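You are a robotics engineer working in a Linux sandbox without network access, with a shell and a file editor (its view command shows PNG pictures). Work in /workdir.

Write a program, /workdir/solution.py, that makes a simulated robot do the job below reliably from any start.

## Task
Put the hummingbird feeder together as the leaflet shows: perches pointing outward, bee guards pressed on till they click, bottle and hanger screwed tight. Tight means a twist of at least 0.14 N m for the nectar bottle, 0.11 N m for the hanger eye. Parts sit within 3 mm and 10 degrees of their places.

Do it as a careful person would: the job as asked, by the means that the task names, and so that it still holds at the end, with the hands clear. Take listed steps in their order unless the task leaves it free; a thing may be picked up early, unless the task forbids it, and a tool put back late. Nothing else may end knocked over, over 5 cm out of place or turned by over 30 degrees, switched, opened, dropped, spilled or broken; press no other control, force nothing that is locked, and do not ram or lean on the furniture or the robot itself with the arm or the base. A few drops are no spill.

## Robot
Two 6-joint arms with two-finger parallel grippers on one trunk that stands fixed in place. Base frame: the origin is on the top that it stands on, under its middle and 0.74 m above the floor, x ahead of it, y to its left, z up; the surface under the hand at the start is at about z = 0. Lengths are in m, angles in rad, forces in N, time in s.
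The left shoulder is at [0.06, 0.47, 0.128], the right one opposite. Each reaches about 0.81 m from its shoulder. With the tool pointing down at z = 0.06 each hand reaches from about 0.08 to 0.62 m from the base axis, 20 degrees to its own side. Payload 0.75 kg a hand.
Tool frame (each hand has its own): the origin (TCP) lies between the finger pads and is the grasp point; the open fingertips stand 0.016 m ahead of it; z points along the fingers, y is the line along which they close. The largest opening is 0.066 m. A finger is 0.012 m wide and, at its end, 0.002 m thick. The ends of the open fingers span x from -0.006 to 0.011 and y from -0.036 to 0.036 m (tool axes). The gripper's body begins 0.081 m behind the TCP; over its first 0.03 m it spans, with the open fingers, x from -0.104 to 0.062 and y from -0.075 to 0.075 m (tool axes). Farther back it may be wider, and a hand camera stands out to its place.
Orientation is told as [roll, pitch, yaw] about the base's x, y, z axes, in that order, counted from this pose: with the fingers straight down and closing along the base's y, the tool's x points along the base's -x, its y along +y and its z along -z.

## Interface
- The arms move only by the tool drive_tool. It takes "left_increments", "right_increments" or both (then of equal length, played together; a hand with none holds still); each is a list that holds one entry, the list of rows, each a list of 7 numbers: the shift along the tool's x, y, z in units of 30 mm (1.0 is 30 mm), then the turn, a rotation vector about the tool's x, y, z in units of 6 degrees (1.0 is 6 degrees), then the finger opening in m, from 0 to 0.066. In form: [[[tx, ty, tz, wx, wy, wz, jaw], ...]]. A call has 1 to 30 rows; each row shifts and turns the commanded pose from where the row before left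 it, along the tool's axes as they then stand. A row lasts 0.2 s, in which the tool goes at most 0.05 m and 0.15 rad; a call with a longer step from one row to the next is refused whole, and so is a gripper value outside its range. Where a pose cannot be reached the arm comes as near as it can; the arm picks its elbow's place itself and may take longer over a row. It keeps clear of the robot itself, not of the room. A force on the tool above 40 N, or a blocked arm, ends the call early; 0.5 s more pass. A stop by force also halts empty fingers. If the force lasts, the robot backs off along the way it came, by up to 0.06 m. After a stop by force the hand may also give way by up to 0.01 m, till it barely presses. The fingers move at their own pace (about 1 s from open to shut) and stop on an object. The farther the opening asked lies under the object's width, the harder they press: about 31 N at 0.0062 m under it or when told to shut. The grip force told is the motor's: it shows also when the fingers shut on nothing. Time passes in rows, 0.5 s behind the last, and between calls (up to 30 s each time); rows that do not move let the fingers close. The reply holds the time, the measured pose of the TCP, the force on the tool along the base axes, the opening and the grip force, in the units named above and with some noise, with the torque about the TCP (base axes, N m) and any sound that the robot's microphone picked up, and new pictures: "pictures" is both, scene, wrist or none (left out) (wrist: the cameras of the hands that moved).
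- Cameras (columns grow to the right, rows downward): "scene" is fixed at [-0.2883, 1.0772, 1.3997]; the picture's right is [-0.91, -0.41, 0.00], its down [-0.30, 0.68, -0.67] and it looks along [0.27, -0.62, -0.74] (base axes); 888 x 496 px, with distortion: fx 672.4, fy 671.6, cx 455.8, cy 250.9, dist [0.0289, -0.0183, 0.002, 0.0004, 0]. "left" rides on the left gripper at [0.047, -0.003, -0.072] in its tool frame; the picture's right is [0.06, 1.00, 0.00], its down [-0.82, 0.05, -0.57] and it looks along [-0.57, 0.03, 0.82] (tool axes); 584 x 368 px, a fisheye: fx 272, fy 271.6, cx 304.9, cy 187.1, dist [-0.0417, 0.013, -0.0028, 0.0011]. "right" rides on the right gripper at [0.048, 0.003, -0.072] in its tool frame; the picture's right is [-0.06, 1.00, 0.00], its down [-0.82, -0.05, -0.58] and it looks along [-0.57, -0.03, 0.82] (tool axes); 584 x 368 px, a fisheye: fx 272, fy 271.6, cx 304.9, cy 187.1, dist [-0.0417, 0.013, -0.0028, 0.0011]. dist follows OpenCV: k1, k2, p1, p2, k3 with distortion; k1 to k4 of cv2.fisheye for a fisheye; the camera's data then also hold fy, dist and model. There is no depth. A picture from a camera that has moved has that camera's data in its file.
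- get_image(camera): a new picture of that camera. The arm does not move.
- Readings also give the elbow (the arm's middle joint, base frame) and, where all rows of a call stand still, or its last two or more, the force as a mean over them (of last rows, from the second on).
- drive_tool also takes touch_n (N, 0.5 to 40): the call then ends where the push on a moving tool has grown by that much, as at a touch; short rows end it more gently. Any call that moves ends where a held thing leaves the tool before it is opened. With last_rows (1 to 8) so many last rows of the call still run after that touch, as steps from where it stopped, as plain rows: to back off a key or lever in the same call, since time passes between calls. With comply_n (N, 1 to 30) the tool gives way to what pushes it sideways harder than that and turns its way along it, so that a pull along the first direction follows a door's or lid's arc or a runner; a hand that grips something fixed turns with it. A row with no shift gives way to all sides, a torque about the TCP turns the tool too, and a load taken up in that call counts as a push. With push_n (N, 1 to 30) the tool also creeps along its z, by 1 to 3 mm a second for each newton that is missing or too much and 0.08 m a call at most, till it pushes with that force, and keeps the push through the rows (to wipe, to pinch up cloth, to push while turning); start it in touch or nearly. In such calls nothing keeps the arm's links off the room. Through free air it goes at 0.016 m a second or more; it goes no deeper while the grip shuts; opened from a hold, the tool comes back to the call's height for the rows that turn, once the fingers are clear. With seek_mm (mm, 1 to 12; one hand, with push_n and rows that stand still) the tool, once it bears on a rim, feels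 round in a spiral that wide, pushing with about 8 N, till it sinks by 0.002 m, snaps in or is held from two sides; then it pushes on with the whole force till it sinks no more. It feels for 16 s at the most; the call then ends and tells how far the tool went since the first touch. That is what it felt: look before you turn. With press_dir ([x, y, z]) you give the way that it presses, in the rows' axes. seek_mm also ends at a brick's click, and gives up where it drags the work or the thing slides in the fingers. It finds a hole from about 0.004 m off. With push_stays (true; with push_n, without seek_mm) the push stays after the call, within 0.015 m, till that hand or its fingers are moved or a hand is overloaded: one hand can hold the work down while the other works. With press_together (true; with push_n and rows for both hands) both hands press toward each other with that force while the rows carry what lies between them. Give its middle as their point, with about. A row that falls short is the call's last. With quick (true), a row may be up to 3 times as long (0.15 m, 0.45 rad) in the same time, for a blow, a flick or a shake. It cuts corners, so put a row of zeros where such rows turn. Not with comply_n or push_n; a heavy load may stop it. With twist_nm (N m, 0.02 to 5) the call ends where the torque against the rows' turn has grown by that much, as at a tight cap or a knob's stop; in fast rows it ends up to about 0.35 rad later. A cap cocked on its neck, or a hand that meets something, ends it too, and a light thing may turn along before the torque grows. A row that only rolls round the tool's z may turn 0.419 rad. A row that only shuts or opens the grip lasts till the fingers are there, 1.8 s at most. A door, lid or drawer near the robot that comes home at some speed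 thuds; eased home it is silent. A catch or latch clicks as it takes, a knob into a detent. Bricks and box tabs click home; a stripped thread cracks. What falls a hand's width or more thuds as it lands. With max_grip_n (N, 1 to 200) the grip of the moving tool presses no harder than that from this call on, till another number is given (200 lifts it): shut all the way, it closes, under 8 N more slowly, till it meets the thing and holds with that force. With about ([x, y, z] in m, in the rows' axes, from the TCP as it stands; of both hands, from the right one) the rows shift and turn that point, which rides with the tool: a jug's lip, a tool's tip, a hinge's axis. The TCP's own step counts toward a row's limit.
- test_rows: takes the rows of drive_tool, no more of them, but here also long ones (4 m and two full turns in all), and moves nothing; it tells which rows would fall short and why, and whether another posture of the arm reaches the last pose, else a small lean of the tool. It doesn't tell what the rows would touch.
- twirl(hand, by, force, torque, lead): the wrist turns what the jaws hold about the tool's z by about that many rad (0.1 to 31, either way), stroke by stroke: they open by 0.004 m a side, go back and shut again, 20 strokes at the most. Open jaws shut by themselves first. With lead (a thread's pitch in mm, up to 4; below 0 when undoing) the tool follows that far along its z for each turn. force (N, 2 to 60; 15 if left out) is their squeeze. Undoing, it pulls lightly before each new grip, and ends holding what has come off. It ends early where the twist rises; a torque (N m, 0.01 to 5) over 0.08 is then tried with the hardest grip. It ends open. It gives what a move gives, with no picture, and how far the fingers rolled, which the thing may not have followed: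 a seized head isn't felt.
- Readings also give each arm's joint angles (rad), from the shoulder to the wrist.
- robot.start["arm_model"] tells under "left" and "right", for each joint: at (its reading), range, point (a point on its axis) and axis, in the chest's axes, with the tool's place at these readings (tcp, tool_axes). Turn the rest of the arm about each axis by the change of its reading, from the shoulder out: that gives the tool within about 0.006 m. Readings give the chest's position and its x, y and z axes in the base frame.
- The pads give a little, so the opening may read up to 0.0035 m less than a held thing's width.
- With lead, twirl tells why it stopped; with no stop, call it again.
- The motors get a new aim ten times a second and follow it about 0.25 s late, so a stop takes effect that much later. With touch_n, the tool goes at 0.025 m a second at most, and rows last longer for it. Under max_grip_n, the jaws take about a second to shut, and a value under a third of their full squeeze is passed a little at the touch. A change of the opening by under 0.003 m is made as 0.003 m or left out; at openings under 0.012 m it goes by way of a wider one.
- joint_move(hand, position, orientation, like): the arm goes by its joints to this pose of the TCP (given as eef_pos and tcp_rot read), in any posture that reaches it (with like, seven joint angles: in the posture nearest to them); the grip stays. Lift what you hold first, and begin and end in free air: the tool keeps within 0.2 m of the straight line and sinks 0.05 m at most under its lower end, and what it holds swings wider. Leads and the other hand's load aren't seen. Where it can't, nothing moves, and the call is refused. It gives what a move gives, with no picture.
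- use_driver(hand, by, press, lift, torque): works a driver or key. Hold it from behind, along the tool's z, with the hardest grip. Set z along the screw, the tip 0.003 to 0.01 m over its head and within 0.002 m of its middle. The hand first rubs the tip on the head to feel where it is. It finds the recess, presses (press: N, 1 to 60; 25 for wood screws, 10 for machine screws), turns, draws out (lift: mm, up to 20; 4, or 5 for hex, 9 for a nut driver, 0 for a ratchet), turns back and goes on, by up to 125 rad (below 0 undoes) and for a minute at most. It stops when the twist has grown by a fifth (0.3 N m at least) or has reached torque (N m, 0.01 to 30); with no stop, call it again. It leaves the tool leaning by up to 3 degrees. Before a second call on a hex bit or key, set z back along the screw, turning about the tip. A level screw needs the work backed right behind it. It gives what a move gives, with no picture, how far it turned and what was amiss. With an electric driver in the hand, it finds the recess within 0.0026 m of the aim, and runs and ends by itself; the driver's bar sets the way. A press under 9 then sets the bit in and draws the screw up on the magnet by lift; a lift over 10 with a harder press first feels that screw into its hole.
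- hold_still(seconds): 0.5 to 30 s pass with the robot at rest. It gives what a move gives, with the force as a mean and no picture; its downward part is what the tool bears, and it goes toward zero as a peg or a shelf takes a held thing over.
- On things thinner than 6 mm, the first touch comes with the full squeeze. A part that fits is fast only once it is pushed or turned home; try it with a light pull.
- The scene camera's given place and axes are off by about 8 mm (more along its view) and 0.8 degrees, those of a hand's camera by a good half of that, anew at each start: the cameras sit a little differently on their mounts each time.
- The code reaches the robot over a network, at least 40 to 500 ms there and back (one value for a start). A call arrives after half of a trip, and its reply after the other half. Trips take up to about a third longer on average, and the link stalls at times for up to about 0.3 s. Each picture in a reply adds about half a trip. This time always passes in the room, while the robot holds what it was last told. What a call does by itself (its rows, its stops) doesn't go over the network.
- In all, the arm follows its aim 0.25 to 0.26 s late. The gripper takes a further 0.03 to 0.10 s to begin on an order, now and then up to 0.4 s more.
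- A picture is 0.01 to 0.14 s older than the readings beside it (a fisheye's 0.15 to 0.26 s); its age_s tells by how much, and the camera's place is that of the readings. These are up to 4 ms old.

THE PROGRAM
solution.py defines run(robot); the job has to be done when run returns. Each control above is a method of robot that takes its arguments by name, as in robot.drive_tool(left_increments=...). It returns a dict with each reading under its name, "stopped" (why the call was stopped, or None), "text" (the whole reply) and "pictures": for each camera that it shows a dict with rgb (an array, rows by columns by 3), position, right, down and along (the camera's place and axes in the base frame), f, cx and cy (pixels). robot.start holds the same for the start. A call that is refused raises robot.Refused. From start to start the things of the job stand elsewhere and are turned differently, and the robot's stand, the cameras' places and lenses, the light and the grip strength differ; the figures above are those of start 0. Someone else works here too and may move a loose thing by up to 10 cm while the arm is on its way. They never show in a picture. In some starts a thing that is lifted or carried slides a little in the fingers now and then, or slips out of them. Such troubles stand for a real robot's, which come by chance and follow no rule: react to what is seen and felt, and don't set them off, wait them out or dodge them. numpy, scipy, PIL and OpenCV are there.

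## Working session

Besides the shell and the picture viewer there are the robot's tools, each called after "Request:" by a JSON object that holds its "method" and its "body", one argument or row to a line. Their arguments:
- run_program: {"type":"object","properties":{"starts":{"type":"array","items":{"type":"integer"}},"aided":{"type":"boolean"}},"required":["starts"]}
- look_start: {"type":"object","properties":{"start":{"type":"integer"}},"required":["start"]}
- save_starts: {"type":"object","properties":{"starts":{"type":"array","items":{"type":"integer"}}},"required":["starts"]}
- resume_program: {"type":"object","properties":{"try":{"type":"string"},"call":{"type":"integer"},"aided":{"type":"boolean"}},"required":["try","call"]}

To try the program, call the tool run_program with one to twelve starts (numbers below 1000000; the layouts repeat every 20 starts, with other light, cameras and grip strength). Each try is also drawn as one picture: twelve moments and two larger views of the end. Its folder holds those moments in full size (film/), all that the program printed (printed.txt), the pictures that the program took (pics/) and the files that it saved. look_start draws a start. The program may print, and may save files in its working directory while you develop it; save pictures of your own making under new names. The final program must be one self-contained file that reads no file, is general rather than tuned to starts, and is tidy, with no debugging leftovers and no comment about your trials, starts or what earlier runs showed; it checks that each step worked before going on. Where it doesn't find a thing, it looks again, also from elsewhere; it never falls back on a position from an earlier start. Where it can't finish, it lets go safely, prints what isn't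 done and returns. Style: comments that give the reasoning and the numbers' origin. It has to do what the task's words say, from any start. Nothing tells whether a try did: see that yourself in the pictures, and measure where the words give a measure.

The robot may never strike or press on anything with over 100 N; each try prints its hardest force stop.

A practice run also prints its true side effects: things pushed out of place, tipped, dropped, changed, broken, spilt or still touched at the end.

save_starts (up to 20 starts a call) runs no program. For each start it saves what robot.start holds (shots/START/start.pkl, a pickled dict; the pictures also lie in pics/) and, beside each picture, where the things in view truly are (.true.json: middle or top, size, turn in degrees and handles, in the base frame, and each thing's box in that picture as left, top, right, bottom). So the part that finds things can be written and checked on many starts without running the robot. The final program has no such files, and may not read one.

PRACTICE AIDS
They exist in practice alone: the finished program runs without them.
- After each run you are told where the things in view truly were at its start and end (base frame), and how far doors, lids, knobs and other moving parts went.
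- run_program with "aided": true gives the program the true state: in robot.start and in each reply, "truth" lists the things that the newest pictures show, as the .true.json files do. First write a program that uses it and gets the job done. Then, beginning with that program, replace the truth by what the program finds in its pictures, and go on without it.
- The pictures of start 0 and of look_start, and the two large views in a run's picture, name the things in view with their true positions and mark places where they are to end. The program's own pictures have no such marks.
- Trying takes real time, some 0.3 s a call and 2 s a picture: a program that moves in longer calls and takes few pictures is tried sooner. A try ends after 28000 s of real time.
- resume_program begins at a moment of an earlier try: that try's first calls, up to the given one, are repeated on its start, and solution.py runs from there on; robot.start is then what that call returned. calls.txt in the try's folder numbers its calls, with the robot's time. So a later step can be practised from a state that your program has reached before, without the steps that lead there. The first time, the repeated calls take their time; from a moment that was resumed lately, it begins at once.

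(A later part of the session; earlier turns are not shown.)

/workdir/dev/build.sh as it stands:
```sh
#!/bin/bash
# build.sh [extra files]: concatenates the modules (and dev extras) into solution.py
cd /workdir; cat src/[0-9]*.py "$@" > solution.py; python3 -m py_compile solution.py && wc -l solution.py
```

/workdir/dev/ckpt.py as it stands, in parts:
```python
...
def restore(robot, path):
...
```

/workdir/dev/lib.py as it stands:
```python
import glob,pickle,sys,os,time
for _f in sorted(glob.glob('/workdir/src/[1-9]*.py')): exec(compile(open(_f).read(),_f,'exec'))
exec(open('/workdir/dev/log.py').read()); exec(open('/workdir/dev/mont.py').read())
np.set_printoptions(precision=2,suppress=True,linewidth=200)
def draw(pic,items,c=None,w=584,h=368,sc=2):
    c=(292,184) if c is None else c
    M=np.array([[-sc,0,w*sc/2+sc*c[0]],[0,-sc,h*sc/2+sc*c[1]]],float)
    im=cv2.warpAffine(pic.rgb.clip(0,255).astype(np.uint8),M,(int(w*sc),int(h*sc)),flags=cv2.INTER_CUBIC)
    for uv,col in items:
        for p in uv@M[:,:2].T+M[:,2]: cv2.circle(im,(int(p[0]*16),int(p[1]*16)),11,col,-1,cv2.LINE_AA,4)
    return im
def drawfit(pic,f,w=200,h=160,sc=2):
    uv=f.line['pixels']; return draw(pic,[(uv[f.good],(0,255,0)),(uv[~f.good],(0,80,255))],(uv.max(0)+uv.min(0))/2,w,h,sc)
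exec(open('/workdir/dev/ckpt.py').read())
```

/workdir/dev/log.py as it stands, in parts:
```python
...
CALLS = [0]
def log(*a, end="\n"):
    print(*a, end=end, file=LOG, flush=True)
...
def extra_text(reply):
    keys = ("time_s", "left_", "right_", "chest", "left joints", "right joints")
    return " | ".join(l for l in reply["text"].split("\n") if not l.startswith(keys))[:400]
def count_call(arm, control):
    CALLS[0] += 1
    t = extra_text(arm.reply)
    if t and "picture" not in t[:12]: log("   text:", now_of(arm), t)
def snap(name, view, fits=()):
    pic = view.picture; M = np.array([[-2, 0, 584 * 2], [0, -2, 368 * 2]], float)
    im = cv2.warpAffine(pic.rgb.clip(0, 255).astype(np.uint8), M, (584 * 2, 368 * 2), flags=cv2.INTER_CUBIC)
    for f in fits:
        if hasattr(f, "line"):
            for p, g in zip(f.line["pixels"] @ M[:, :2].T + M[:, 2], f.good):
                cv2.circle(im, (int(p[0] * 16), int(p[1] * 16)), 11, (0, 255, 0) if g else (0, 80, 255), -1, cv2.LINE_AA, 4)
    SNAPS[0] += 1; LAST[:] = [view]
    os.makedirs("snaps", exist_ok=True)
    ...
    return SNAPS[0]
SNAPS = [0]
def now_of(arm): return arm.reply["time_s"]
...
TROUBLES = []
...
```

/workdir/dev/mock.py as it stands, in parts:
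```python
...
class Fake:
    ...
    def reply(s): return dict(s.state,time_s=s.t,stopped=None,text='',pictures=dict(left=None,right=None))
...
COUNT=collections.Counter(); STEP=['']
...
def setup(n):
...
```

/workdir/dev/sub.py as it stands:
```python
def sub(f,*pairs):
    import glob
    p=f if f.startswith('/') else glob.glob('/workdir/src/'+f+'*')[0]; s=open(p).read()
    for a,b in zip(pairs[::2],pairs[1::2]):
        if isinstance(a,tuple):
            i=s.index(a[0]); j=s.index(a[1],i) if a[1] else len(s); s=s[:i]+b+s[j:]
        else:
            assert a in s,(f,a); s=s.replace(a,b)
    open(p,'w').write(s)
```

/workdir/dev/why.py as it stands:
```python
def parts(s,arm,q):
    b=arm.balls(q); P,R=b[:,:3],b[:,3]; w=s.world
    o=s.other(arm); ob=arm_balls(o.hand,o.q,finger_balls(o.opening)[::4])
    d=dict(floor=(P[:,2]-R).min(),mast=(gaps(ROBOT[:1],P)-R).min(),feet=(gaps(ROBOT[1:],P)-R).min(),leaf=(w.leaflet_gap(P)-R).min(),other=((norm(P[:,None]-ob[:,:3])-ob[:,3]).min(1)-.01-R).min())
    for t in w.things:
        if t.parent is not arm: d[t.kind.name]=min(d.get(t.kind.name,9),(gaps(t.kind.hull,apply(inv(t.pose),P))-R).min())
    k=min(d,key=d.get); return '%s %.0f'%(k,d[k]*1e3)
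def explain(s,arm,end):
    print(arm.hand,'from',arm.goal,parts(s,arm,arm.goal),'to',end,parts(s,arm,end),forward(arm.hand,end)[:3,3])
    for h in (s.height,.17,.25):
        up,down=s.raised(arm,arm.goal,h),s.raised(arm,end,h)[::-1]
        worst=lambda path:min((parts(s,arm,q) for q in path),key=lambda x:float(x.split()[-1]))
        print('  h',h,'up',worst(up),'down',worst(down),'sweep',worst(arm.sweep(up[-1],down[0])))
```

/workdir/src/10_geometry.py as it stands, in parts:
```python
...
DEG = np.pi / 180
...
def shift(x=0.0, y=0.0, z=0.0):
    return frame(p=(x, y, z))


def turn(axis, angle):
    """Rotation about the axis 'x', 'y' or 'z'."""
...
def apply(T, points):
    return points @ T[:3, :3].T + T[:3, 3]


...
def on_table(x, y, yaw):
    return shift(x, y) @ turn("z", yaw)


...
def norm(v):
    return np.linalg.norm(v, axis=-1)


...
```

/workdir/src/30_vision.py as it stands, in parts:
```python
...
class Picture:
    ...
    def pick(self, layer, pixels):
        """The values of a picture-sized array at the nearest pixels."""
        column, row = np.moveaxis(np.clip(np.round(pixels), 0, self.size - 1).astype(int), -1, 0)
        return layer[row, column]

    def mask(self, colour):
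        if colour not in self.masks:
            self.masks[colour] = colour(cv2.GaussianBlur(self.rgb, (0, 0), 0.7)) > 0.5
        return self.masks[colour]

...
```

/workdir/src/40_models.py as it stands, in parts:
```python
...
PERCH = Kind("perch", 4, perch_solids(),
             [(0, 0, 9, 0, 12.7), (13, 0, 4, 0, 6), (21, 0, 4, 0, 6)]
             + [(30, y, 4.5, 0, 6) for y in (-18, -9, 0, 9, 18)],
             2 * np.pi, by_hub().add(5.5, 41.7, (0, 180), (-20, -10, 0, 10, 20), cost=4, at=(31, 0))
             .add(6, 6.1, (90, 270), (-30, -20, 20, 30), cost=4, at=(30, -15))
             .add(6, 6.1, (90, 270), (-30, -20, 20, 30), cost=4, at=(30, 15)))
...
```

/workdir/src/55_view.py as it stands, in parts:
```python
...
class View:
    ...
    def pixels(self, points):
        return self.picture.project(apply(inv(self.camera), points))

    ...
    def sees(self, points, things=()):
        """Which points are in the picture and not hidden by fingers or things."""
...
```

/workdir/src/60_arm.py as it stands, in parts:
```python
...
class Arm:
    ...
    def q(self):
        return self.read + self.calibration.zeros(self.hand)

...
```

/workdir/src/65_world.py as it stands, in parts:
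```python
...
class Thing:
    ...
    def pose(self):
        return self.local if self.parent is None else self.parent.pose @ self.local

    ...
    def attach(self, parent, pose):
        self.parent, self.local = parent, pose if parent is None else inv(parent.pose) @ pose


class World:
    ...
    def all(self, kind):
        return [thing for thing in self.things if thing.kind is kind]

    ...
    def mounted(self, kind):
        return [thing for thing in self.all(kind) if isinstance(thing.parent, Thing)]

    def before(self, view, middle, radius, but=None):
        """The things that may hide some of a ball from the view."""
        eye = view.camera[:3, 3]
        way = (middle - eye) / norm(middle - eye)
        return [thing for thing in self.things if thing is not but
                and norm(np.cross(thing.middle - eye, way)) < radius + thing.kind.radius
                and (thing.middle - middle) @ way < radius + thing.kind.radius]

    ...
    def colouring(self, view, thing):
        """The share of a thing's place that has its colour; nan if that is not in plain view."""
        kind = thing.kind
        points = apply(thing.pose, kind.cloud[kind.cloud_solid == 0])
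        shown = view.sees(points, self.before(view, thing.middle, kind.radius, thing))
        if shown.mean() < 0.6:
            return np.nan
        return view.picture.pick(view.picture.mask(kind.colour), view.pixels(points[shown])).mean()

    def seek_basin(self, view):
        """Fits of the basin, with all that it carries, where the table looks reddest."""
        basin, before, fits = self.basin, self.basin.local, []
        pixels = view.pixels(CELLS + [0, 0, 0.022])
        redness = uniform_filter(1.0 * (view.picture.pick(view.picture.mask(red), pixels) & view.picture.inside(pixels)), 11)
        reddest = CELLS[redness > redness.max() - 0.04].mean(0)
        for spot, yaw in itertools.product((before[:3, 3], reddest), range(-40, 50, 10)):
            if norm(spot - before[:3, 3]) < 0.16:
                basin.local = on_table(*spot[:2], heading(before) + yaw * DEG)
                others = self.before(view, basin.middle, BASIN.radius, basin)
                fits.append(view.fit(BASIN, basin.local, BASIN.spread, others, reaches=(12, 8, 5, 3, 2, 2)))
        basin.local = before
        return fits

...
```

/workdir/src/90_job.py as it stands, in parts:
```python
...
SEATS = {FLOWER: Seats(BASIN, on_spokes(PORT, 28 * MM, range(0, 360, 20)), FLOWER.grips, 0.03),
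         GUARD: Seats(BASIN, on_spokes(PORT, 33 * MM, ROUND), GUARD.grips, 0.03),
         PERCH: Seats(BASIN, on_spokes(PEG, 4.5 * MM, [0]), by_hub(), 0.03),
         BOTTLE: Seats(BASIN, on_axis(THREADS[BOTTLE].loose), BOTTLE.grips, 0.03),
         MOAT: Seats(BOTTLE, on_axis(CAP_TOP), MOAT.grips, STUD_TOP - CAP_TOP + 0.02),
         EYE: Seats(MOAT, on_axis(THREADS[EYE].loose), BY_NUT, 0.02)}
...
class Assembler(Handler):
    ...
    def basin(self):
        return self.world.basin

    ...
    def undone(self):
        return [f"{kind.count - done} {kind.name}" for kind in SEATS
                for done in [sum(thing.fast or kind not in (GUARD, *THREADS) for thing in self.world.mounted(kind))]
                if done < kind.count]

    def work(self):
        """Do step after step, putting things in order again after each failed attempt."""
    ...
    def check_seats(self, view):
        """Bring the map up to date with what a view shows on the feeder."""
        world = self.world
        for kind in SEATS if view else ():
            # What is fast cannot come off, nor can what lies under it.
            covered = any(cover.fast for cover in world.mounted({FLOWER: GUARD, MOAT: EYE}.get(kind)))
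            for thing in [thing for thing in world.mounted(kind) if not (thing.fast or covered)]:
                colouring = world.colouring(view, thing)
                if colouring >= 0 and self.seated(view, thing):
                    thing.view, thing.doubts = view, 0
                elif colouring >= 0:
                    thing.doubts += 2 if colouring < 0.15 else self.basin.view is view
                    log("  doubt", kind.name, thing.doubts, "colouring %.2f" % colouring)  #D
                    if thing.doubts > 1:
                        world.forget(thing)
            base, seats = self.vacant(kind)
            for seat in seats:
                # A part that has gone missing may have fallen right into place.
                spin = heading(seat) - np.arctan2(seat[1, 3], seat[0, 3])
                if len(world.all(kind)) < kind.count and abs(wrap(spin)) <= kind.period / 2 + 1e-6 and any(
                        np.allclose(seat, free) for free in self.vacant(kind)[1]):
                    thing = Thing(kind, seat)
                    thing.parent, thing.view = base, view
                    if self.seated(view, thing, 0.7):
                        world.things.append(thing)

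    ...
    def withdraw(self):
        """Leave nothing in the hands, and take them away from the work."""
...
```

```bash
cd /workdir && cat > /tmp/e.py <<'E'
exec(open('/workdir/dev/sub.py').read())
sub('65',('''        kind = thing.kind
        points = apply(thing.pose, kind.cloud[kind.cloud_solid == 0])''','''    def seek_basin('''),
'''        points, main = apply(thing.pose, thing.kind.cloud), thing.kind.cloud_solid == 0
        shown = view.sees(points, self.before(view, thing.middle, thing.kind.radius, thing))
        if min(shown.mean(), shown[main].mean()) < 0.6:
            return np.nan
        return view.picture.pick(view.picture.mask(thing.kind.colour), view.pixels(points[shown & main])).mean()

''')
sub('90','thing.doubts += 2 if colouring < 0.15 else self.basin.view is view',
'''# Over the basin, a red part's place looks red without it.
                    thing.doubts += 2 if colouring < 0.15 else kind.colour is red and self.basin.view is view''')
E
python3 /tmp/e.py; cat > /tmp/t3.py <<'E'
# mock: finish the job, then knock each perch off, with the basin at several yaws
import sys
exec(open('/workdir/dev/mock.py').read().split("if __name__")[0])
S=setup(3); S.work(); print('done',S.robot.t)
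w=S.world
for x,yaw in [(.18,0),(.19,20),(.2,45),(.18,70)][int(sys.argv[1])::2]:
    for k in range(4):
        S.basin.local=on_table(x,-.015,yaw*DEG); TROUBLES.clear(); S.robot.t=0; S.attempt=0
        P=w.all(PERCH)
        for j,p in enumerate(P): p.parent=S.basin; p.local=SEATS[PERCH].poses[j]
        p=P[k]; p.attach(None,p.pose@shift(.012,-.019,-.0045)@turn('z',.3)); S.inspected=False; S.attempt=1; COUNT.clear()
        try: S.work(); r='ok'
        except Exception as e: r='FAIL'
        S.withdraw()
        print(x,yaw+90*k,r,'%d'%S.robot.t,dict(COUNT),[q.view is not None for q in w.mounted(PERCH)],flush=True)
E
export OMP_NUM_THREADS=1 OPENBLAS_NUM_THREADS=1; (timeout 500 python3 /tmp/t3.py 0 > /tmp/o0 2>&1 & timeout 500 python3 /tmp/t3.py 1 > /tmp/o1 2>&1; wait); cat /tmp/o0 /tmp/o1 | cut -c1-300
```

```text
done 1179.6000000000029
0.18 0 ok 83 {'add_perch': 1} [True, True, True, True]
0.18 90 ok 90 {'add_perch': 1} [True, True, True, True]
T90: 'the perch cannot be got at'); T90: 'the perch cannot be got at'); T90: 'the perch cannot be got at'); T90: 'the perch cannot be got at'); T90: 'the perch cannot be got at'); T90: 'the perch cannot be got at'); 0.18 180 FAIL 26 {} [True, True, True]
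T190: 'no way to take the perch'); T347: 'no way to take the perch'); T501: 'no way to take the perch'); T656: 'no way to take the perch'); T809: 'no way to take the perch'); T964: 'no way to take the perch'); 0.18 270 FAIL 968 {'add_perch': 31} [True, True, True]
0.2 45 ok 90 {'add_perch': 1} [True, True, True, True]
T196: 'no way to take the perch'); T358: 'no way to take the perch'); T522: 'no way to take the perch'); T685: 'no way to take the perch'); T849: 'no way to take the perch'); T1013: 'no way to take the perch'); 0.2 135 FAIL 1018 {'add_perch': 31} [True, True, True]
0.2 225 ok 98 {'add_perch': 1} [True, True, True, True]
0.2 315 ok 81 {'add_perch': 1} [True, True, True, True]
done 1179.6000000000029
0.19 20 ok 88 {'add_perch': 1} [True, True, True, True]
T186: 'no way to take the perch'); T352: 'no way to take the perch'); T508: 'no way to take the perch'); T666: 'no way to take the perch'); T821: 'no way to take the perch'); T976: 'no way to take the perch'); 0.19 110 FAIL 980 {'add_perch': 31} [True, True, True]
T980: 'the perch cannot be got at'); T980: 'the perch cannot be got at'); T980: 'the perch cannot be got at'); T980: 'the perch cannot be got at'); T980: 'the perch cannot be got at'); T980: 'the perch cannot be got at'); 0.19 200 FAIL 26 {} [True, True, True]
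T980: 'no way to take the perch'); T980: 'no way to take the perch'); T980: 'no way to take the perch'); T980: 'no way to take the perch'); T980: 'no way to take the perch'); T980: 'no way to take the perch'); 0.19 290 FAIL 970 {'add_perch': 31} [True, True, True]
0.18 70 ok 90 {'add_perch': 1} [True, True, True, True]
T90: 'the perch cannot be got at'); T90: 'the perch cannot be got at'); T90: 'the perch cannot be got at'); T90: 'the perch cannot be got at'); T90: 'the perch cannot be got at'); T90: 'the perch cannot be got at'); 0.18 160 FAIL 26 {} [True, True, True]
T181: 'no way to take the perch'); T339: 'no way to take the perch'); T493: 'no way to take the perch'); T647: 'no way to take the perch'); T800: 'no way to take the perch'); T955: 'no way to take the perch'); 0.18 250 FAIL 960 {'add_perch': 31} [True, True, True]
0.18 340 ok 85 {'add_perch': 1} [True, True, True, True]
```

```bash
cd /workdir && cat > /tmp/e.py <<'E'
exec(open('/workdir/dev/sub.py').read())
sub('/workdir/dev/log.py','''    t = extra_text(arm.reply)
''','''    t = extra_text(arm.reply)
    T = arm.reply.get("truth") or []
    for x in T:
        old = [o for o in PREV if o["name"] == x["name"]]
        if len(old) == sum(o["name"] == x["name"] for o in T) and "centre" in x and not (arm.held and arm.held.kind.name in x["name"]):
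            o = min(old, key=lambda o: norm(np.array(o["centre"]) - x["centre"]))
            if norm(np.array(o["centre"]) - x["centre"]) > 0.005 and "pictures" not in arm.reply.get("text", "") and not arm.reply.get("pictures"):
                log("   JUMP call", CALLS[0], now_of(arm), x["name"], o["centre"], o["yaw"], o.get("tilt"), "->", x["centre"], x["yaw"], x.get("tilt"))
    PREV[:] = T
''','SNAPS = [0]','SNAPS = [0]; PREV = []')
E
python3 /tmp/e.py; cat dev/x2.py; cat > dev/x3.py <<'E'

_cc = count_call
def count_call(arm, control):
    _cc(arm, control)
    T = arm.reply.get("truth") or []
    log("     c%d" % CALLS[0], control[:5], now_of(arm), (arm.pose[:3, 3] * 1e3).round(), " ".join("%s(%.0f %.0f %.0f y%.0f t%.0f)" % (t["name"][7], *np.array(t["centre"]) * 1e3, t["yaw"], t["tilt"]) for t in T if "perch" in t["name"] or "basin" in t["name"]))
def run(robot):
    s = restore(robot, "/workdir/runs/026_start43/s678_add_eye.pkl")
    robot.get_image(camera="scene")
    try:
        s.work()
    except Exception as trouble:
        print("Giving up:", trouble)
    s.withdraw()
    print(s.undone())
E
dev/build.sh dev/log.py dev/ckpt.py dev/x3.py; sed -n 675,681p runs/026_start43/calls.txt | cut -c1-150; grep -n "SAVED s678" runs/026_start43/log.txt
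```

```text
def run(robot):
    def show(r): print(r["time_s"], [(t["name"][-5:], (np.array(t["centre"]) * 1e3).round().tolist(), t["yaw"], t["tilt"]) for t in r["truth"] if "perch" in t["name"] or "basin" in t["name"]], r["right_joint angles"][-1])
    show(robot.drive_tool(left_increments=[[[0, 0, 0, 0, 0, 0, 0.066]]], pictures="scene"))
2397 solution.py
675 1563.9 s drive_tool
676 1566.0 s drive_tool
677 1568.1 s drive_tool
678 1570.1 s drive_tool
679 1572.2 s drive_tool
680 1574.3 s drive_tool
681 1575.2 s drive_tool
442:SAVED s678_add_eye 1577.9
```

```bash
cd /workdir && sed -n 680,686p runs/026_start43/calls.txt; grep -c test_rows runs/026_start43/calls.txt; head -683 runs/026_start43/calls.txt | grep -vc "drive_tool\|joint_move"; tail -2 runs/026_start43/calls.txt
```

```text
680 1574.3 s drive_tool
681 1575.2 s drive_tool
682 1576.7 s drive_tool
683 1577.9 s drive_tool
684 1579.0 s drive_tool
685 1580.9 s drive_tool
686 1581.8 s joint_move
5
5
877 1976.5 s joint_move
878 1980.0 s drive_tool
```

Request:
{"method": "resume_program", "body": {
  "try": "026_start43",
  "call": 683,
  "aided": true
}}

```text
start 43: the program ran to its end; ended at 1990 s after 201 calls; force stops 0; side effects: none; picture: runs/028_start43/film.png
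truly, at the start (base frame, m): feeder basin middle [0.4, -0.017, 0.023], turned -60.0 degrees; feeder flower middle [0.163, 0.347, 0.005], turned -106.0 degrees; feeder perch middle [0.279, 0.271, 0.007], turned 69.0 degrees; feeder flower middle [0.241, 0.117, 0.005], turned 150.0 degrees; feeder perch middle [0.505, 0.347, 0.007], turned 87.0 degrees; feeder flower middle [0.356, 0.337, 0.005], turned 54.0 degrees; feeder perch middle [0.379, 0.241, 0.007], turned 11.0 degrees; feeder flower middle [0.423, 0.311, 0.005], turned -34.0 degrees; feeder perch middle [0.427, 0.149, 0.007], turned 55.0 degrees; ant moat middle [0.425, -0.355, 0.012], turned -97.0 degrees; bee guard middle [0.463, -0.165, 0.008], turned 74.0 degrees; bee guard middle [0.346, -0.259, 0.008], turned -55.0 degrees; bee guard middle [0.373, -0.189, 0.008], turned 141.0 degrees; bee guard middle [0.526, -0.189, 0.008], turned -7.0 degrees; nectar bottle middle [0.234, -0.156, 0.028], turned 75.0 degrees; hanger eye middle [0.458, -0.268, 0.007], turned -9.0 degrees
truly, at the end (base frame, m): feeder basin middle [0.179, -0.022, 0.023], turned -93.0 degrees; feeder flower middle [0.181, 0.025, 0.033], turned -163.0 degrees; feeder perch middle [0.184, 0.07, 0.011], turned 87.0 degrees; feeder flower middle [0.133, -0.019, 0.033], turned 107.0 degrees; feeder perch middle [0.271, -0.026, 0.011], turned -3.0 degrees; feeder flower middle [0.225, -0.023, 0.033], turned -53.0 degrees; feeder perch middle [0.087, -0.017, 0.011], turned 177.0 degrees; feeder flower middle [0.177, -0.067, 0.033], turned 156.0 degrees; feeder perch middle [0.175, -0.113, 0.011], turned -93.0 degrees; ant moat middle [0.179, -0.021, 0.174], turned -56.0 degrees; bee guard middle [0.182, 0.024, 0.041], turned 60.0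 degrees; bee guard middle [0.133, -0.019, 0.041], turned -67.0 degrees; bee guard middle [0.177, -0.067, 0.041], turned 126.0 degrees; nectar bottle middle [0.179, -0.022, 0.114], turned -44.0 degrees; hanger eye middle [0.179, -0.022, 0.208], turned -163.0 degrees; bottle drying block middle [0.33, -0.335, 0.011], turned -90.0 degrees
T1973: eError("'Assembler' object has no attribute 'berth'"); []
```

```bash
cd /workdir; ls runs | tail -3; grep -n "JUMP" runs/028_start43/log.txt | cut -c1-200 | head; awk '/STEP inspect/,0' runs/028_start43/log.txt | cut -c1-200 | head -40; grep "     c" runs/028_start43/log.txt | head -60 | cut -c1-190
```

```text
026_start58
027_start43
028_start43
272:   JUMP call 865 1963.4 feeder flower [0.168, 0.025, 0.033] -147.0 0 -> [0.178, 0.026, 0.033] -160.0 0
273:   JUMP call 865 1963.4 feeder perch [0.157, 0.069, 0.011] 104.0 7 -> [0.178, 0.072, 0.011] 90.0 7
274:   JUMP call 865 1963.4 feeder flower [0.134, -0.031, 0.033] 124.0 0 -> [0.132, -0.02, 0.033] 110.0 0
275:   JUMP call 865 1963.4 feeder perch [0.269, 0.001, 0.011] 14.0 7 -> [0.271, -0.02, 0.011] 0.0 7
276:   JUMP call 865 1963.4 feeder flower [0.224, -0.009, 0.033] -37.0 0 -> [0.225, -0.02, 0.033] -50.0 0
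277:   JUMP call 865 1963.4 feeder perch [0.09, -0.042, 0.011] -166.0 7 -> [0.087, -0.021, 0.011] -180.0 7
278:   JUMP call 865 1963.4 feeder flower [0.189, -0.065, 0.033] 173.0 0 -> [0.179, -0.066, 0.033] 159.0 0
279:   JUMP call 865 1963.4 feeder perch [0.201, -0.109, 0.011] -76.0 7 -> [0.18, -0.112, 0.011] -90.0 7
280:   JUMP call 865 1963.4 bee guard [0.168, 0.025, 0.041] 76.0 0 -> [0.179, 0.026, 0.041] 63.0 0
281:   JUMP call 865 1963.4 bee guard [0.134, -0.031, 0.041] -50.0 0 -> [0.133, -0.021, 0.041] -64.0 0
STEP inspect 1973.3
TROUBLE Traceback (most recent call last):
  File "solution.py", line 1800, in work
    step()
    ~~~~^^
  File "solution.py", line 1890, in inspect
    self.review()
    ~~~~~~~~~~~^^
  File "solution.py", line 1850, in review
    view = self.glance(self.basin.middle + [0, 0, 0.05 * len(self.world.mounted(BOTTLE))], arms=[arm])
  File "solution.py", line 1841, in glance
    view = self.look_at(point, distance, arms)
  File "solution.py", line 1409, in look_at
    if self.airy(arm, q) and (unlike is None or fresh(arm, q)):
       ~~~~~~~~~^^^^^^^^
  File "solution.py", line 1391, in airy
    and self.world.clearance(arm, balls, berth=self.berth, alone=True) > 0.025)
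                                               ^^^^^^^^^^
AttributeError: 'Assembler' object has no attribute 'berth'
 1973.3
SAVED t872 1973.3
     c873 joint 1974.7 [184. -21. 247.] b(179 -22 23 y-93 t0) p(184 70 11 y87 t7) p(87 -17 11 y177 t7) p(175 -113 11 y-93 t7)
     c874 drive 1978.8 [193. -37. 273.] b(179 -22 23 y-93 t0) p(184 70 11 y87 t7) p(271 -26 11 y-3 t7) p(87 -17 11 y177 t7) p(175 -113 11 y-93 t7)
review right True [180.818 -23.024   2.874] 13
  seated perch share 0.96 0.77 n 48 [-0.415 -0.637 -0.62 ] [-0.5  6.9 -0.5] 14
  seated perch share 0.88 0.40 n 44 [-1.754 -0.315 -1.162] [ 0.9  0.5 -0.1] 15
  seated perch share 0.79 0.76 n 38 [-0.474  0.341 -0.859] [-0.3  6.3 -0.5] 16
  seated perch share 0.87 0.80 n 46 [-0.507 -0.528 -0.939] [-1.4  7.5 -1. ] 17
STEP inspect 1978.8
     c875 joint 1982.5 [193. -36. 271.] b(179 -22 23 y-93 t0) p(184 70 11 y87 t7) p(271 -26 11 y-3 t7) p(87 -17 11 y177 t7) p(175 -113 11 y-93 t7)
     c876 drive 1984.7 [188. -38. 275.] b(179 -22 23 y-93 t0) p(184 70 11 y87 t7) p(271 -26 11 y-3 t7) p(87 -17 11 y177 t7) p(175 -113 11 y-93 t7)
review right True [181.268 -23.149   2.325] 18
  seated perch share 0.92 0.25 n 48 [-1.55   0.386 -1.076] [-0.1  1.8 -0.4] 19
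  seated perch share 0.96 0.25 n 47 [-1.67   0.406 -1.115] [-0.4  0.7 -0.1] 20
  seated perch share 0.93 0.75 n 43 [-1.989  0.321 -1.246] [-1.3 -0.7 -0.9] 21
  seated perch share 0.96 0.67 n 47 [-1.806  1.099 -0.918] [-0.8 -0.5 -0.3] 22
SAVED s876_inspect 1984.7
     c877 joint 1986.0 [188. -38. 276.] b(179 -22 23 y-93 t0) p(184 70 11 y87 t7) p(271 -26 11 y-3 t7) p(87 -17 11 y177 t7) p(175 -113 11 y-93 t7)
     c878 drive 1989.5 [ 270. -501.  240.] b(179 -22 23 y-93 t0) p(184 70 11 y87 t7) p(271 -26 11 y-3 t7) p(87 -17 11 y177 t7) p(175 -113 11 y-93 t7)
     c679 drive 1579.3 [193.  -7. 233.] b(189 -5 23 y-70 t0) p(157 81 11 y110 t7) p(276 27 11 y20 t7) p(103 -36 11 y-160 t7) p(221 -91 11 y-70 t7)
     c680 drive 1581.2 [192.  -8. 233.] b(189 -5 23 y-70 t0) p(157 81 11 y110 t7) p(276 27 11 y20 t7) p(103 -36 11 y-160 t7) p(221 -91 11 y-70 t7)
     c681 joint 1582.1 [193.  -8. 234.] b(189 -5 23 y-70 t0) p(157 81 11 y110 t7) p(276 27 11 y20 t7) p(103 -36 11 y-160 t7) p(221 -91 11 y-70 t7)
     c682 drive 1588.8 [192.  -6. 230.] b(189 -5 23 y-70 t0) p(157 81 11 y110 t7) p(276 27 11 y20 t7) p(103 -36 11 y-160 t7) p(221 -91 11 y-70 t7)
     c683 drive 1590.0 [192.  -6. 230.] b(189 -5 23 y-70 t0) p(157 81 11 y110 t7) p(276 27 11 y20 t7) p(103 -36 11 y-160 t7) p(221 -91 11 y-70 t7)
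     c684 drive 1592.9 [193.  -7. 225.] b(189 -5 23 y-70 t0) p(157 81 11 y110 t7) p(276 27 11 y20 t7) p(103 -36 11 y-160 t7) p(221 -91 11 y-70 t7)
     c685 drive 1594.8 [192.  -7. 224.] b(189 -5 23 y-70 t0) p(157 81 11 y110 t7) p(275 27 11 y20 t7) p(102 -36 11 y-160 t7) p(221 -91 11 y-70 t7)
     c686 drive 1596.1 [192.  -7. 225.] b(189 -5 23 y-70 t0) p(157 81 11 y110 t7) p(275 27 11 y20 t7) p(102 -36 11 y-160 t7) p(221 -91 11 y-70 t7)
     c687 drive 1598.1 [191.  -8. 224.] b(189 -6 23 y-70 t0) p(157 80 11 y110 t7) p(275 25 11 y20 t7) p(102 -37 11 y-160 t7) p(220 -93 11 y-70 t7)
     c688 drive 1600.2 [191.  -8. 224.] b(189 -6 23 y-70 t0) p(157 80 11 y110 t7) p(275 25 11 y20 t7) p(102 -37 11 y-160 t7) p(220 -93 11 y-70 t7)
     c689 drive 1602.3 [191.  -8. 224.] b(189 -6 23 y-70 t0) p(157 80 11 y110 t7) p(275 25 11 y20 t7) p(102 -37 11 y-160 t7) p(220 -93 11 y-70 t7)
     c690 drive 1604.4 [191.  -8. 224.] b(189 -6 23 y-70 t0) p(157 80 11 y110 t7) p(275 25 11 y20 t7) p(102 -37 11 y-160 t7) p(220 -93 11 y-70 t7)
     c691 drive 1606.5 [191.  -8. 223.] b(189 -6 23 y-70 t0) p(157 80 11 y110 t7) p(275 24 11 y20 t7) p(102 -37 11 y-160 t7) p(219 -93 11 y-70 t7)
     c692 drive 1607.7 [191.  -8. 223.] b(189 -6 23 y-70 t0) p(157 80 11 y110 t7) p(275 24 11 y20 t7) p(102 -37 11 y-160 t7) p(219 -93 11 y-70 t7)
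     c693 drive 1608.6 [192.  -9. 223.] b(189 -6 23 y-70 t0) p(157 80 11 y110 t7) p(275 24 11 y20 t7) p(102 -37 11 y-160 t7) p(219 -93 11 y-70 t7)
     c694 drive 1610.1 [192.  -9. 224.] b(189 -6 23 y-70 t0) p(157 80 11 y110 t7) p(275 24 11 y20 t7) p(102 -37 11 y-160 t7) p(219 -93 11 y-70 t7)
     c695 drive 1611.4 [192.  -9. 224.] b(189 -6 23 y-70 t0) p(157 80 11 y110 t7) p(275 24 11 y20 t7) p(102 -37 11 y-160 t7) p(219 -93 11 y-70 t7)
     c696 drive 1612.2 [192.  -7. 233.] b(189 -6 23 y-70 t0) p(157 80 11 y110 t7) p(275 24 11 y20 t7) p(102 -37 11 y-160 t7) p(219 -93 11 y-70 t7)
     c697 drive 1614.8 [191.  -8. 233.] b(189 -6 23 y-70 t0) p(157 80 11 y110 t7) p(275 24 11 y20 t7) p(102 -37 11 y-160 t7) p(219 -93 11 y-70 t7)
     c698 joint 1615.7 [192.  -6. 230.] b(189 -6 23 y-70 t0) p(157 80 11 y110 t7) p(275 24 11 y20 t7) p(102 -37 11 y-160 t7) p(219 -93 11 y-70 t7)
     c699 drive 1622.3 [191.  -9. 229.] b(189 -6 23 y-70 t0) p(157 80 11 y110 t7) p(275 24 11 y20 t7) p(102 -37 11 y-160 t7) p(219 -93 11 y-70 t7)
     c700 drive 1623.6 [191.  -9. 229.] b(189 -6 23 y-70 t0) p(157 80 11 y110 t7) p(275 24 11 y20 t7) p(102 -37 11 y-160 t7) p(219 -93 11 y-70 t7)
     c701 drive 1626.5 [192.  -8. 225.] b(189 -6 23 y-70 t0) p(157 80 11 y110 t7) p(275 24 11 y20 t7) p(102 -37 11 y-160 t7) p(219 -93 11 y-70 t7)
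     c702 drive 1629.0 [191.  -9. 223.] b(189 -6 23 y-70 t0) p(157 80 11 y110 t7) p(275 24 11 y20 t7) p(102 -37 11 y-160 t7) p(219 -93 11 y-70 t7)
     c703 drive 1631.5 [192.  -8. 223.] b(189 -6 23 y-70 t0) p(157 80 11 y110 t7) p(275 24 11 y20 t7) p(102 -37 11 y-160 t7) p(219 -93 11 y-70 t7)
     c704 drive 1633.3 [192. -10. 223.] b(188 -7 23 y-71 t0) p(157 80 11 y109 t7) p(275 24 11 y20 t7) p(101 -37 11 y-161 t7) p(219 -94 11 y-71 t7)
     c705 drive 1634.6 [191. -10. 223.] b(188 -7 23 y-71 t0) p(157 80 11 y109 t7) p(275 24 11 y20 t7) p(101 -37 11 y-161 t7) p(219 -93 11 y-71 t7)
     c706 drive 1636.7 [190. -10. 222.] b(188 -7 23 y-71 t0) p(157 80 11 y109 t7) p(275 24 11 y20 t7) p(101 -37 11 y-161 t7) p(219 -93 11 y-71 t7)
     c707 drive 1638.8 [189. -10. 222.] b(188 -7 23 y-71 t0) p(157 80 11 y109 t7) p(275 24 11 y20 t7) p(101 -37 11 y-161 t7) p(219 -93 11 y-71 t7)
     c708 drive 1640.8 [190.  -9. 223.] b(188 -7 23 y-71 t0) p(157 79 11 y109 t7) p(275 23 11 y19 t7) p(101 -37 11 y-161 t7) p(218 -94 11 y-71 t7)
     c709 drive 1642.9 [190. -10. 223.] b(188 -8 23 y-71 t0) p(157 79 11 y109 t7) p(275 21 11 y19 t7) p(100 -38 11 y-161 t7) p(217 -95 11 y-71 t7)
     c710 drive 1645.0 [190. -10. 222.] b(187 -10 23 y-72 t0) p(158 78 11 y108 t7) p(275 19 11 y18 t7) p(100 -38 11 y-162 t7) p(216 -97 11 y-72 t7)
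     c711 drive 1645.9 [190. -10. 222.] b(187 -10 23 y-72 t0) p(158 77 11 y108 t7) p(275 19 11 y18 t7) p(100 -38 11 y-162 t7) p(216 -97 11 y-72 t7)
     c712 drive 1647.3 [190. -11. 223.] b(187 -11 24 y-72 t0) p(158 76 11 y108 t7) p(274 18 12 y18 t7) p(100 -39 12 y-162 t7) p(216 -98 12 y-72 t7)
     c713 drive 1648.6 [190. -11. 224.] b(187 -11 23 y-72 t0) p(158 76 11 y108 t7) p(274 18 11 y18 t7) p(100 -39 11 y-162 t7) p(216 -98 11 y-72 t7)
     c714 drive 1649.5 [190.  -9. 232.] b(187 -11 23 y-72 t0) p(158 76 11 y108 t7) p(274 18 11 y18 t7) p(100 -39 11 y-162 t7) p(216 -98 11 y-72 t7)
     c715 drive 1652.4 [190.  -8. 232.] b(187 -11 23 y-72 t0) p(158 76 11 y108 t7) p(274 18 11 y18 t7) p(100 -39 11 y-162 t7) p(216 -98 11 y-72 t7)
     c716 joint 1653.3 [191.  -7. 232.] b(187 -11 23 y-72 t0) p(158 76 11 y108 t7) p(274 18 11 y18 t7) p(100 -39 11 y-162 t7) p(216 -98 11 y-72 t7)
     c717 drive 1660.0 [189. -12. 228.] b(187 -11 23 y-72 t0) p(158 76 11 y108 t7) p(274 18 11 y18 t7) p(100 -39 11 y-162 t7) p(216 -98 11 y-72 t7)
     c718 drive 1661.3 [189. -12. 228.] b(187 -11 23 y-72 t0) p(158 76 11 y108 t7) p(274 18 11 y18 t7) p(100 -39 11 y-162 t7) p(216 -98 11 y-72 t7)
     c719 drive 1663.9 [189. -11. 224.] b(187 -11 23 y-72 t0) p(158 76 11 y108 t7) p(274 18 11 y18 t7) p(100 -39 11 y-162 t7) p(216 -98 11 y-72 t7)
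     c720 drive 1666.4 [189. -11. 221.] b(187 -11 23 y-72 t0) p(158 76 11 y108 t7) p(274 18 11 y18 t7) p(100 -39 11 y-162 t7) p(216 -98 11 y-72 t7)
     c721 drive 1668.9 [190. -12. 221.] b(187 -11 23 y-72 t0) p(158 76 11 y108 t7) p(274 18 11 y18 t7) p(100 -39 11 y-162 t7) p(216 -98 11 y-72 t7)
     c722 drive 1670.8 [189. -13. 223.] b(186 -11 23 y-72 t0) p(157 76 11 y108 t7) p(274 18 11 y18 t7) p(99 -39 11 y-162 t7) p(215 -98 11 y-72 t7)
     c723 drive 1672.0 [189. -12. 223.] b(186 -11 23 y-72 t0) p(157 76 11 y108 t7) p(274 18 11 y18 t7) p(99 -40 11 y-162 t7) p(215 -98 11 y-72 t7)
     c724 drive 1674.1 [189. -13. 223.] b(186 -11 23 y-72 t0) p(157 76 11 y108 t7) p(274 18 11 y18 t7) p(99 -40 11 y-162 t7) p(215 -98 11 y-72 t7)
     c725 drive 1676.2 [189. -13. 223.] b(186 -11 23 y-72 t0) p(157 76 11 y108 t7) p(274 17 11 y18 t7) p(99 -40 11 y-162 t7) p(215 -99 11 y-72 t7)
     c726 drive 1678.3 [190. -14. 223.] b(186 -11 23 y-72 t0) p(157 76 11 y108 t7) p(274 17 11 y18 t7) p(99 -40 11 y-162 t7) p(215 -99 11 y-72 t7)
     c727 drive 1680.3 [189. -14. 223.] b(186 -11 23 y-72 t0) p(157 76 11 y108 t7) p(274 17 11 y18 t7) p(99 -40 11 y-162 t7) p(215 -99 11 y-72 t7)
     c728 drive 1682.4 [189. -14. 222.] b(186 -11 23 y-72 t0) p(157 76 11 y108 t7) p(274 17 11 y18 t7) p(99 -40 11 y-162 t7) p(215 -99 11 y-72 t7)
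     c729 drive 1683.3 [189. -14. 222.] b(186 -11 23 y-72 t0) p(157 76 11 y108 t7) p(274 17 11 y18 t7) p(99 -40 11 y-162 t7) p(215 -99 11 y-72 t7)
     c730 drive 1684.8 [189. -14. 222.] b(186 -11 23 y-72 t0) p(157 76 11 y108 t7) p(274 17 11 y18 t7) p(99 -40 11 y-162 t7) p(215 -99 11 y-72 t7)
     c731 drive 1686.0 [189. -15. 222.] b(186 -11 23 y-72 t0) p(157 76 11 y108 t7) p(274 17 11 y18 t7) p(99 -40 11 y-162 t7) p(215 -99 11 y-72 t7)
     c732 drive 1686.9 [189. -13. 229.] b(186 -11 23 y-72 t0) p(157 76 11 y108 t7) p(274 17 11 y18 t7) p(99 -40 11 y-162 t7) p(215 -99 11 y-72 t7)
     c733 drive 1689.4 [189. -13. 228.] b(186 -11 23 y-72 t0) p(157 76 11 y108 t7) p(274 17 11 y18 t7) p(99 -40 11 y-162 t7) p(215 -99 11 y-72 t7)
     c734 joint 1690.3 [190. -12. 228.] b(186 -11 23 y-72 t0) p(157 76 11 y108 t7) p(274 17 11 y18 t7) p(99 -40 11 y-162 t7) p(215 -99 11 y-72 t7)
     c735 drive 1697.0 [188. -14. 227.] b(186 -11 23 y-72 t0) p(157 76 11 y108 t7) p(274 17 11 y18 t7) p(99 -40 11 y-162 t7) p(215 -99 11 y-72 t7)
     c736 drive 1698.3 [188. -14. 227.] b(186 -11 23 y-72 t0) p(157 76 11 y108 t7) p(274 17 11 y18 t7) p(99 -40 11 y-162 t7) p(215 -99 11 y-72 t7)
     c737 drive 1700.9 [190. -13. 223.] b(186 -11 23 y-72 t0) p(157 76 11 y108 t7) p(274 17 11 y18 t7) p(99 -40 11 y-162 t7) p(215 -99 11 y-72 t7)
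     c738 drive 1703.4 [189. -13. 222.] b(186 -11 23 y-72 t0) p(157 76 11 y108 t7) p(274 17 11 y18 t7) p(99 -40 11 y-162 t7) p(215 -99 11 y-72 t7)
```

```bash
cd /workdir && grep -h "text:" runs/028_start43/log.txt | cut -c1-160 | head; for r in runs/026_start{40,41,43,44,52,58} runs/021_start{30,31,36,38,39}; do echo -n "$r  "; python3 - $r <<'E'
import re,sys
L=open(sys.argv[1]+'/log.txt').read().split('\n'); step=''; out={}
for l in L:
    if l.startswith('STEP'): step=l.split()[1]
    if l.startswith('    roll'):
        m=re.findall(r'\(([-\d ]+)\)',l)
        if m: out.setdefault(step,[]).append(m[-1])
print({k:(v[0],v[-1]) for k,v in out.items()})
E
done; cat src/35_hand.py | sed -n 1,60p
```

```text
runs/026_start40  {'tighten_bottle': ('199 -14 23 136', '194 -19 23 115'), 'add_eye': ('191 -18 23 115', '189 -20 23 115'), 'tighten_eye': ('188 -20 23 115', '173 -27 23 102')}
runs/026_start41  {'tighten_bottle': ('208 -24 23 -45', '204 -26 23 -67'), 'add_eye': ('204 -25 23 -67', '204 -25 23 -67'), 'tighten_eye': ('204 -25 23 -67', '192 -39 23 -75')}
runs/026_start43  {'tighten_bottle': ('201 1 23 -44', '193 -3 23 -68'), 'add_eye': ('191 -3 23 -68', '189 -5 23 -70'), 'tighten_eye': ('188 -6 23 -70', '179 -14 23 -96')}
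runs/026_start44  {'tighten_bottle': ('207 -8 23 46', '205 -11 23 43'), 'add_eye': ('205 -10 23 44', '204 -11 23 44'), 'tighten_eye': ('202 -12 23 43', '196 -20 23 38')}
runs/026_start52  {'tighten_bottle': ('199 -22 23 -47', '197 -25 23 -67'), 'add_eye': ('195 -26 23 -66', '195 -27 23 -66'), 'tighten_eye': ('192 -29 23 -68', '178 -35 23 -94')}
runs/026_start58  {'tighten_bottle': ('198 -6 23 -133', '189 -16 23 -154'), 'add_eye': ('188 -16 23 -154', '188 -18 23 -155'), 'tighten_eye': ('188 -18 23 -155', '173 -32 23 -176')}
runs/021_start30  {'tighten_bottle': ('212 -10 23 -135', '204 -15 23 -154'), 'add_eye': ('204 -17 23 -153', '204 -17 23 -154'), 'tighten_eye': ('203 -18 23 -154', '182 -31 23 174')}
runs/021_start31  {'tighten_bottle': ('210 -16 23 -45', '207 -19 23 -48'), 'add_eye': ('207 -19 23 -48', '201 -15 23 -52'), 'tighten_eye': ('200 -15 23 -52', '183 -26 23 -63')}
runs/021_start36  {'tighten_bottle': ('209 -14 23 -135', '207 -15 23 -157'), 'add_eye': ('207 -14 23 -157', '206 -16 23 -158'), 'tighten_eye': ('205 -18 23 -158', '187 -32 23 -177')}
runs/021_start38  {'tighten_bottle': ('203 -6 23 -131', '194 -10 23 -133'), 'add_eye': ('193 -10 23 -133', '193 -13 23 -134'), 'tighten_eye': ('193 -13 23 -134', '180 -20 23 -156')}
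runs/021_start39  {'tighten_bottle': ('212 -14 23 136', '207 -14 23 113'), 'add_eye': ('206 -13 23 113', '205 -15 23 112'), 'tighten_eye': ('204 -15 23 111', '182 -31 23 93')}


# ---------------------------------------------------------------------------
# The hand, in the tool frame, as measured in the other hand's pictures.
# ---------------------------------------------------------------------------

# A finger's cross sections in mm: z, the span in x, and the span in y counted
# outward from the opening. Its inner face slants, so it grips with its end.
FINGER = np.array([[-75, -19, 22, 3.6, 25], [-46, -24.2, 21, 6.3, 28.7],
                   [-15, -12.9, 14.4, 3.1, 15.6], [15.9, -1.6, 8.4, 0, 1.5]])
FINGERTIP = np.array([3.4, 0, 15.9]) * MM
WIDEST = 0.066


def finger_sections(heights, opening, side):
    x0, x1, y0, y1 = (np.interp(heights, FINGER[:, 0], FINGER[:, k]) * MM for k in range(1, 5))
    y0, y1 = np.sort([side * (opening / 2 + y0), side * (opening / 2 + y1)], 0)
    z = np.array(heights) * MM
    return np.array([(x1, y1, z), (x0, y1, z), (x0, y0, z), (x1, y0, z)]).transpose(2, 0, 1)


def fingers_mesh(opening):
    """Both fingers with their knuckles: what they hide from the camera."""
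    solids = []
    for side in (1, -1):
        rings = finger_sections(FINGER[:, 0], opening, side)
        solids.append(skin(np.r_[rings, [np.tile(rings[-1].mean(0), (4, 1))]]))
        knuckle = shift(17 * MM, side * (opening / 2 + 17.5 * MM), -46 * MM) @ turn("x", np.pi / 2)
        solids.append(lathe([(0, -12), (11.5, -12), (11.5, 12), (0, 12)], 12, T=knuckle))
    return Mesh(solids)


def finger_balls(opening):
    """Small balls (x, y, z, radius) on the fingers' edges, closest near the tips."""
    corners = np.concatenate([finger_sections([15.9, 10, 3, -5, -15, -30, -46, -60], opening, side)
                              for side in (1, -1)])
    points = np.r_[corners.reshape(-1, 3), (corners[:, ::2] + corners[:, 1::2]).reshape(-1, 3) / 2]
    return np.c_[points, MM * np.interp(points[:, 2], [-0.06, 0.016], [5, 1.2])]


# Balls round the rail, the two cameras and the wrist, with 4 mm to spare.
BODY = [0, 0, 0, 4 * MM] + MM * np.array(
    [(x, y, -86, 19) for x in (-15, 15) for y in (-66, -44, -22, 0, 22, 44, 66)]
    + [(50, 0, -80, 15), (-45, 0, -118, 22)]
    + [(x, y, z, 22) for x, z in ((-78, -120), (-104, -108)) for y in (-8, 8)]
    + [(0, 0, z, 30) for z in (-115, -145, -175)] + [(0, 0, -200, 45)])


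def arm_balls(hand, q, extra):
    """Balls round the forearm and hand; extra are further ones in the tool frame."""
    frames = links(hand, q)
    balls = np.r_[BODY, extra]
    forearm = np.linspace(frames[2][:3, 3], frames[3][:3, 3], 7)
    return np.r_[np.c_[apply(frames[-1], balls[:, :3]), balls[:, 3]], np.c_[forearm, np.full(7, 0.036)]]
```

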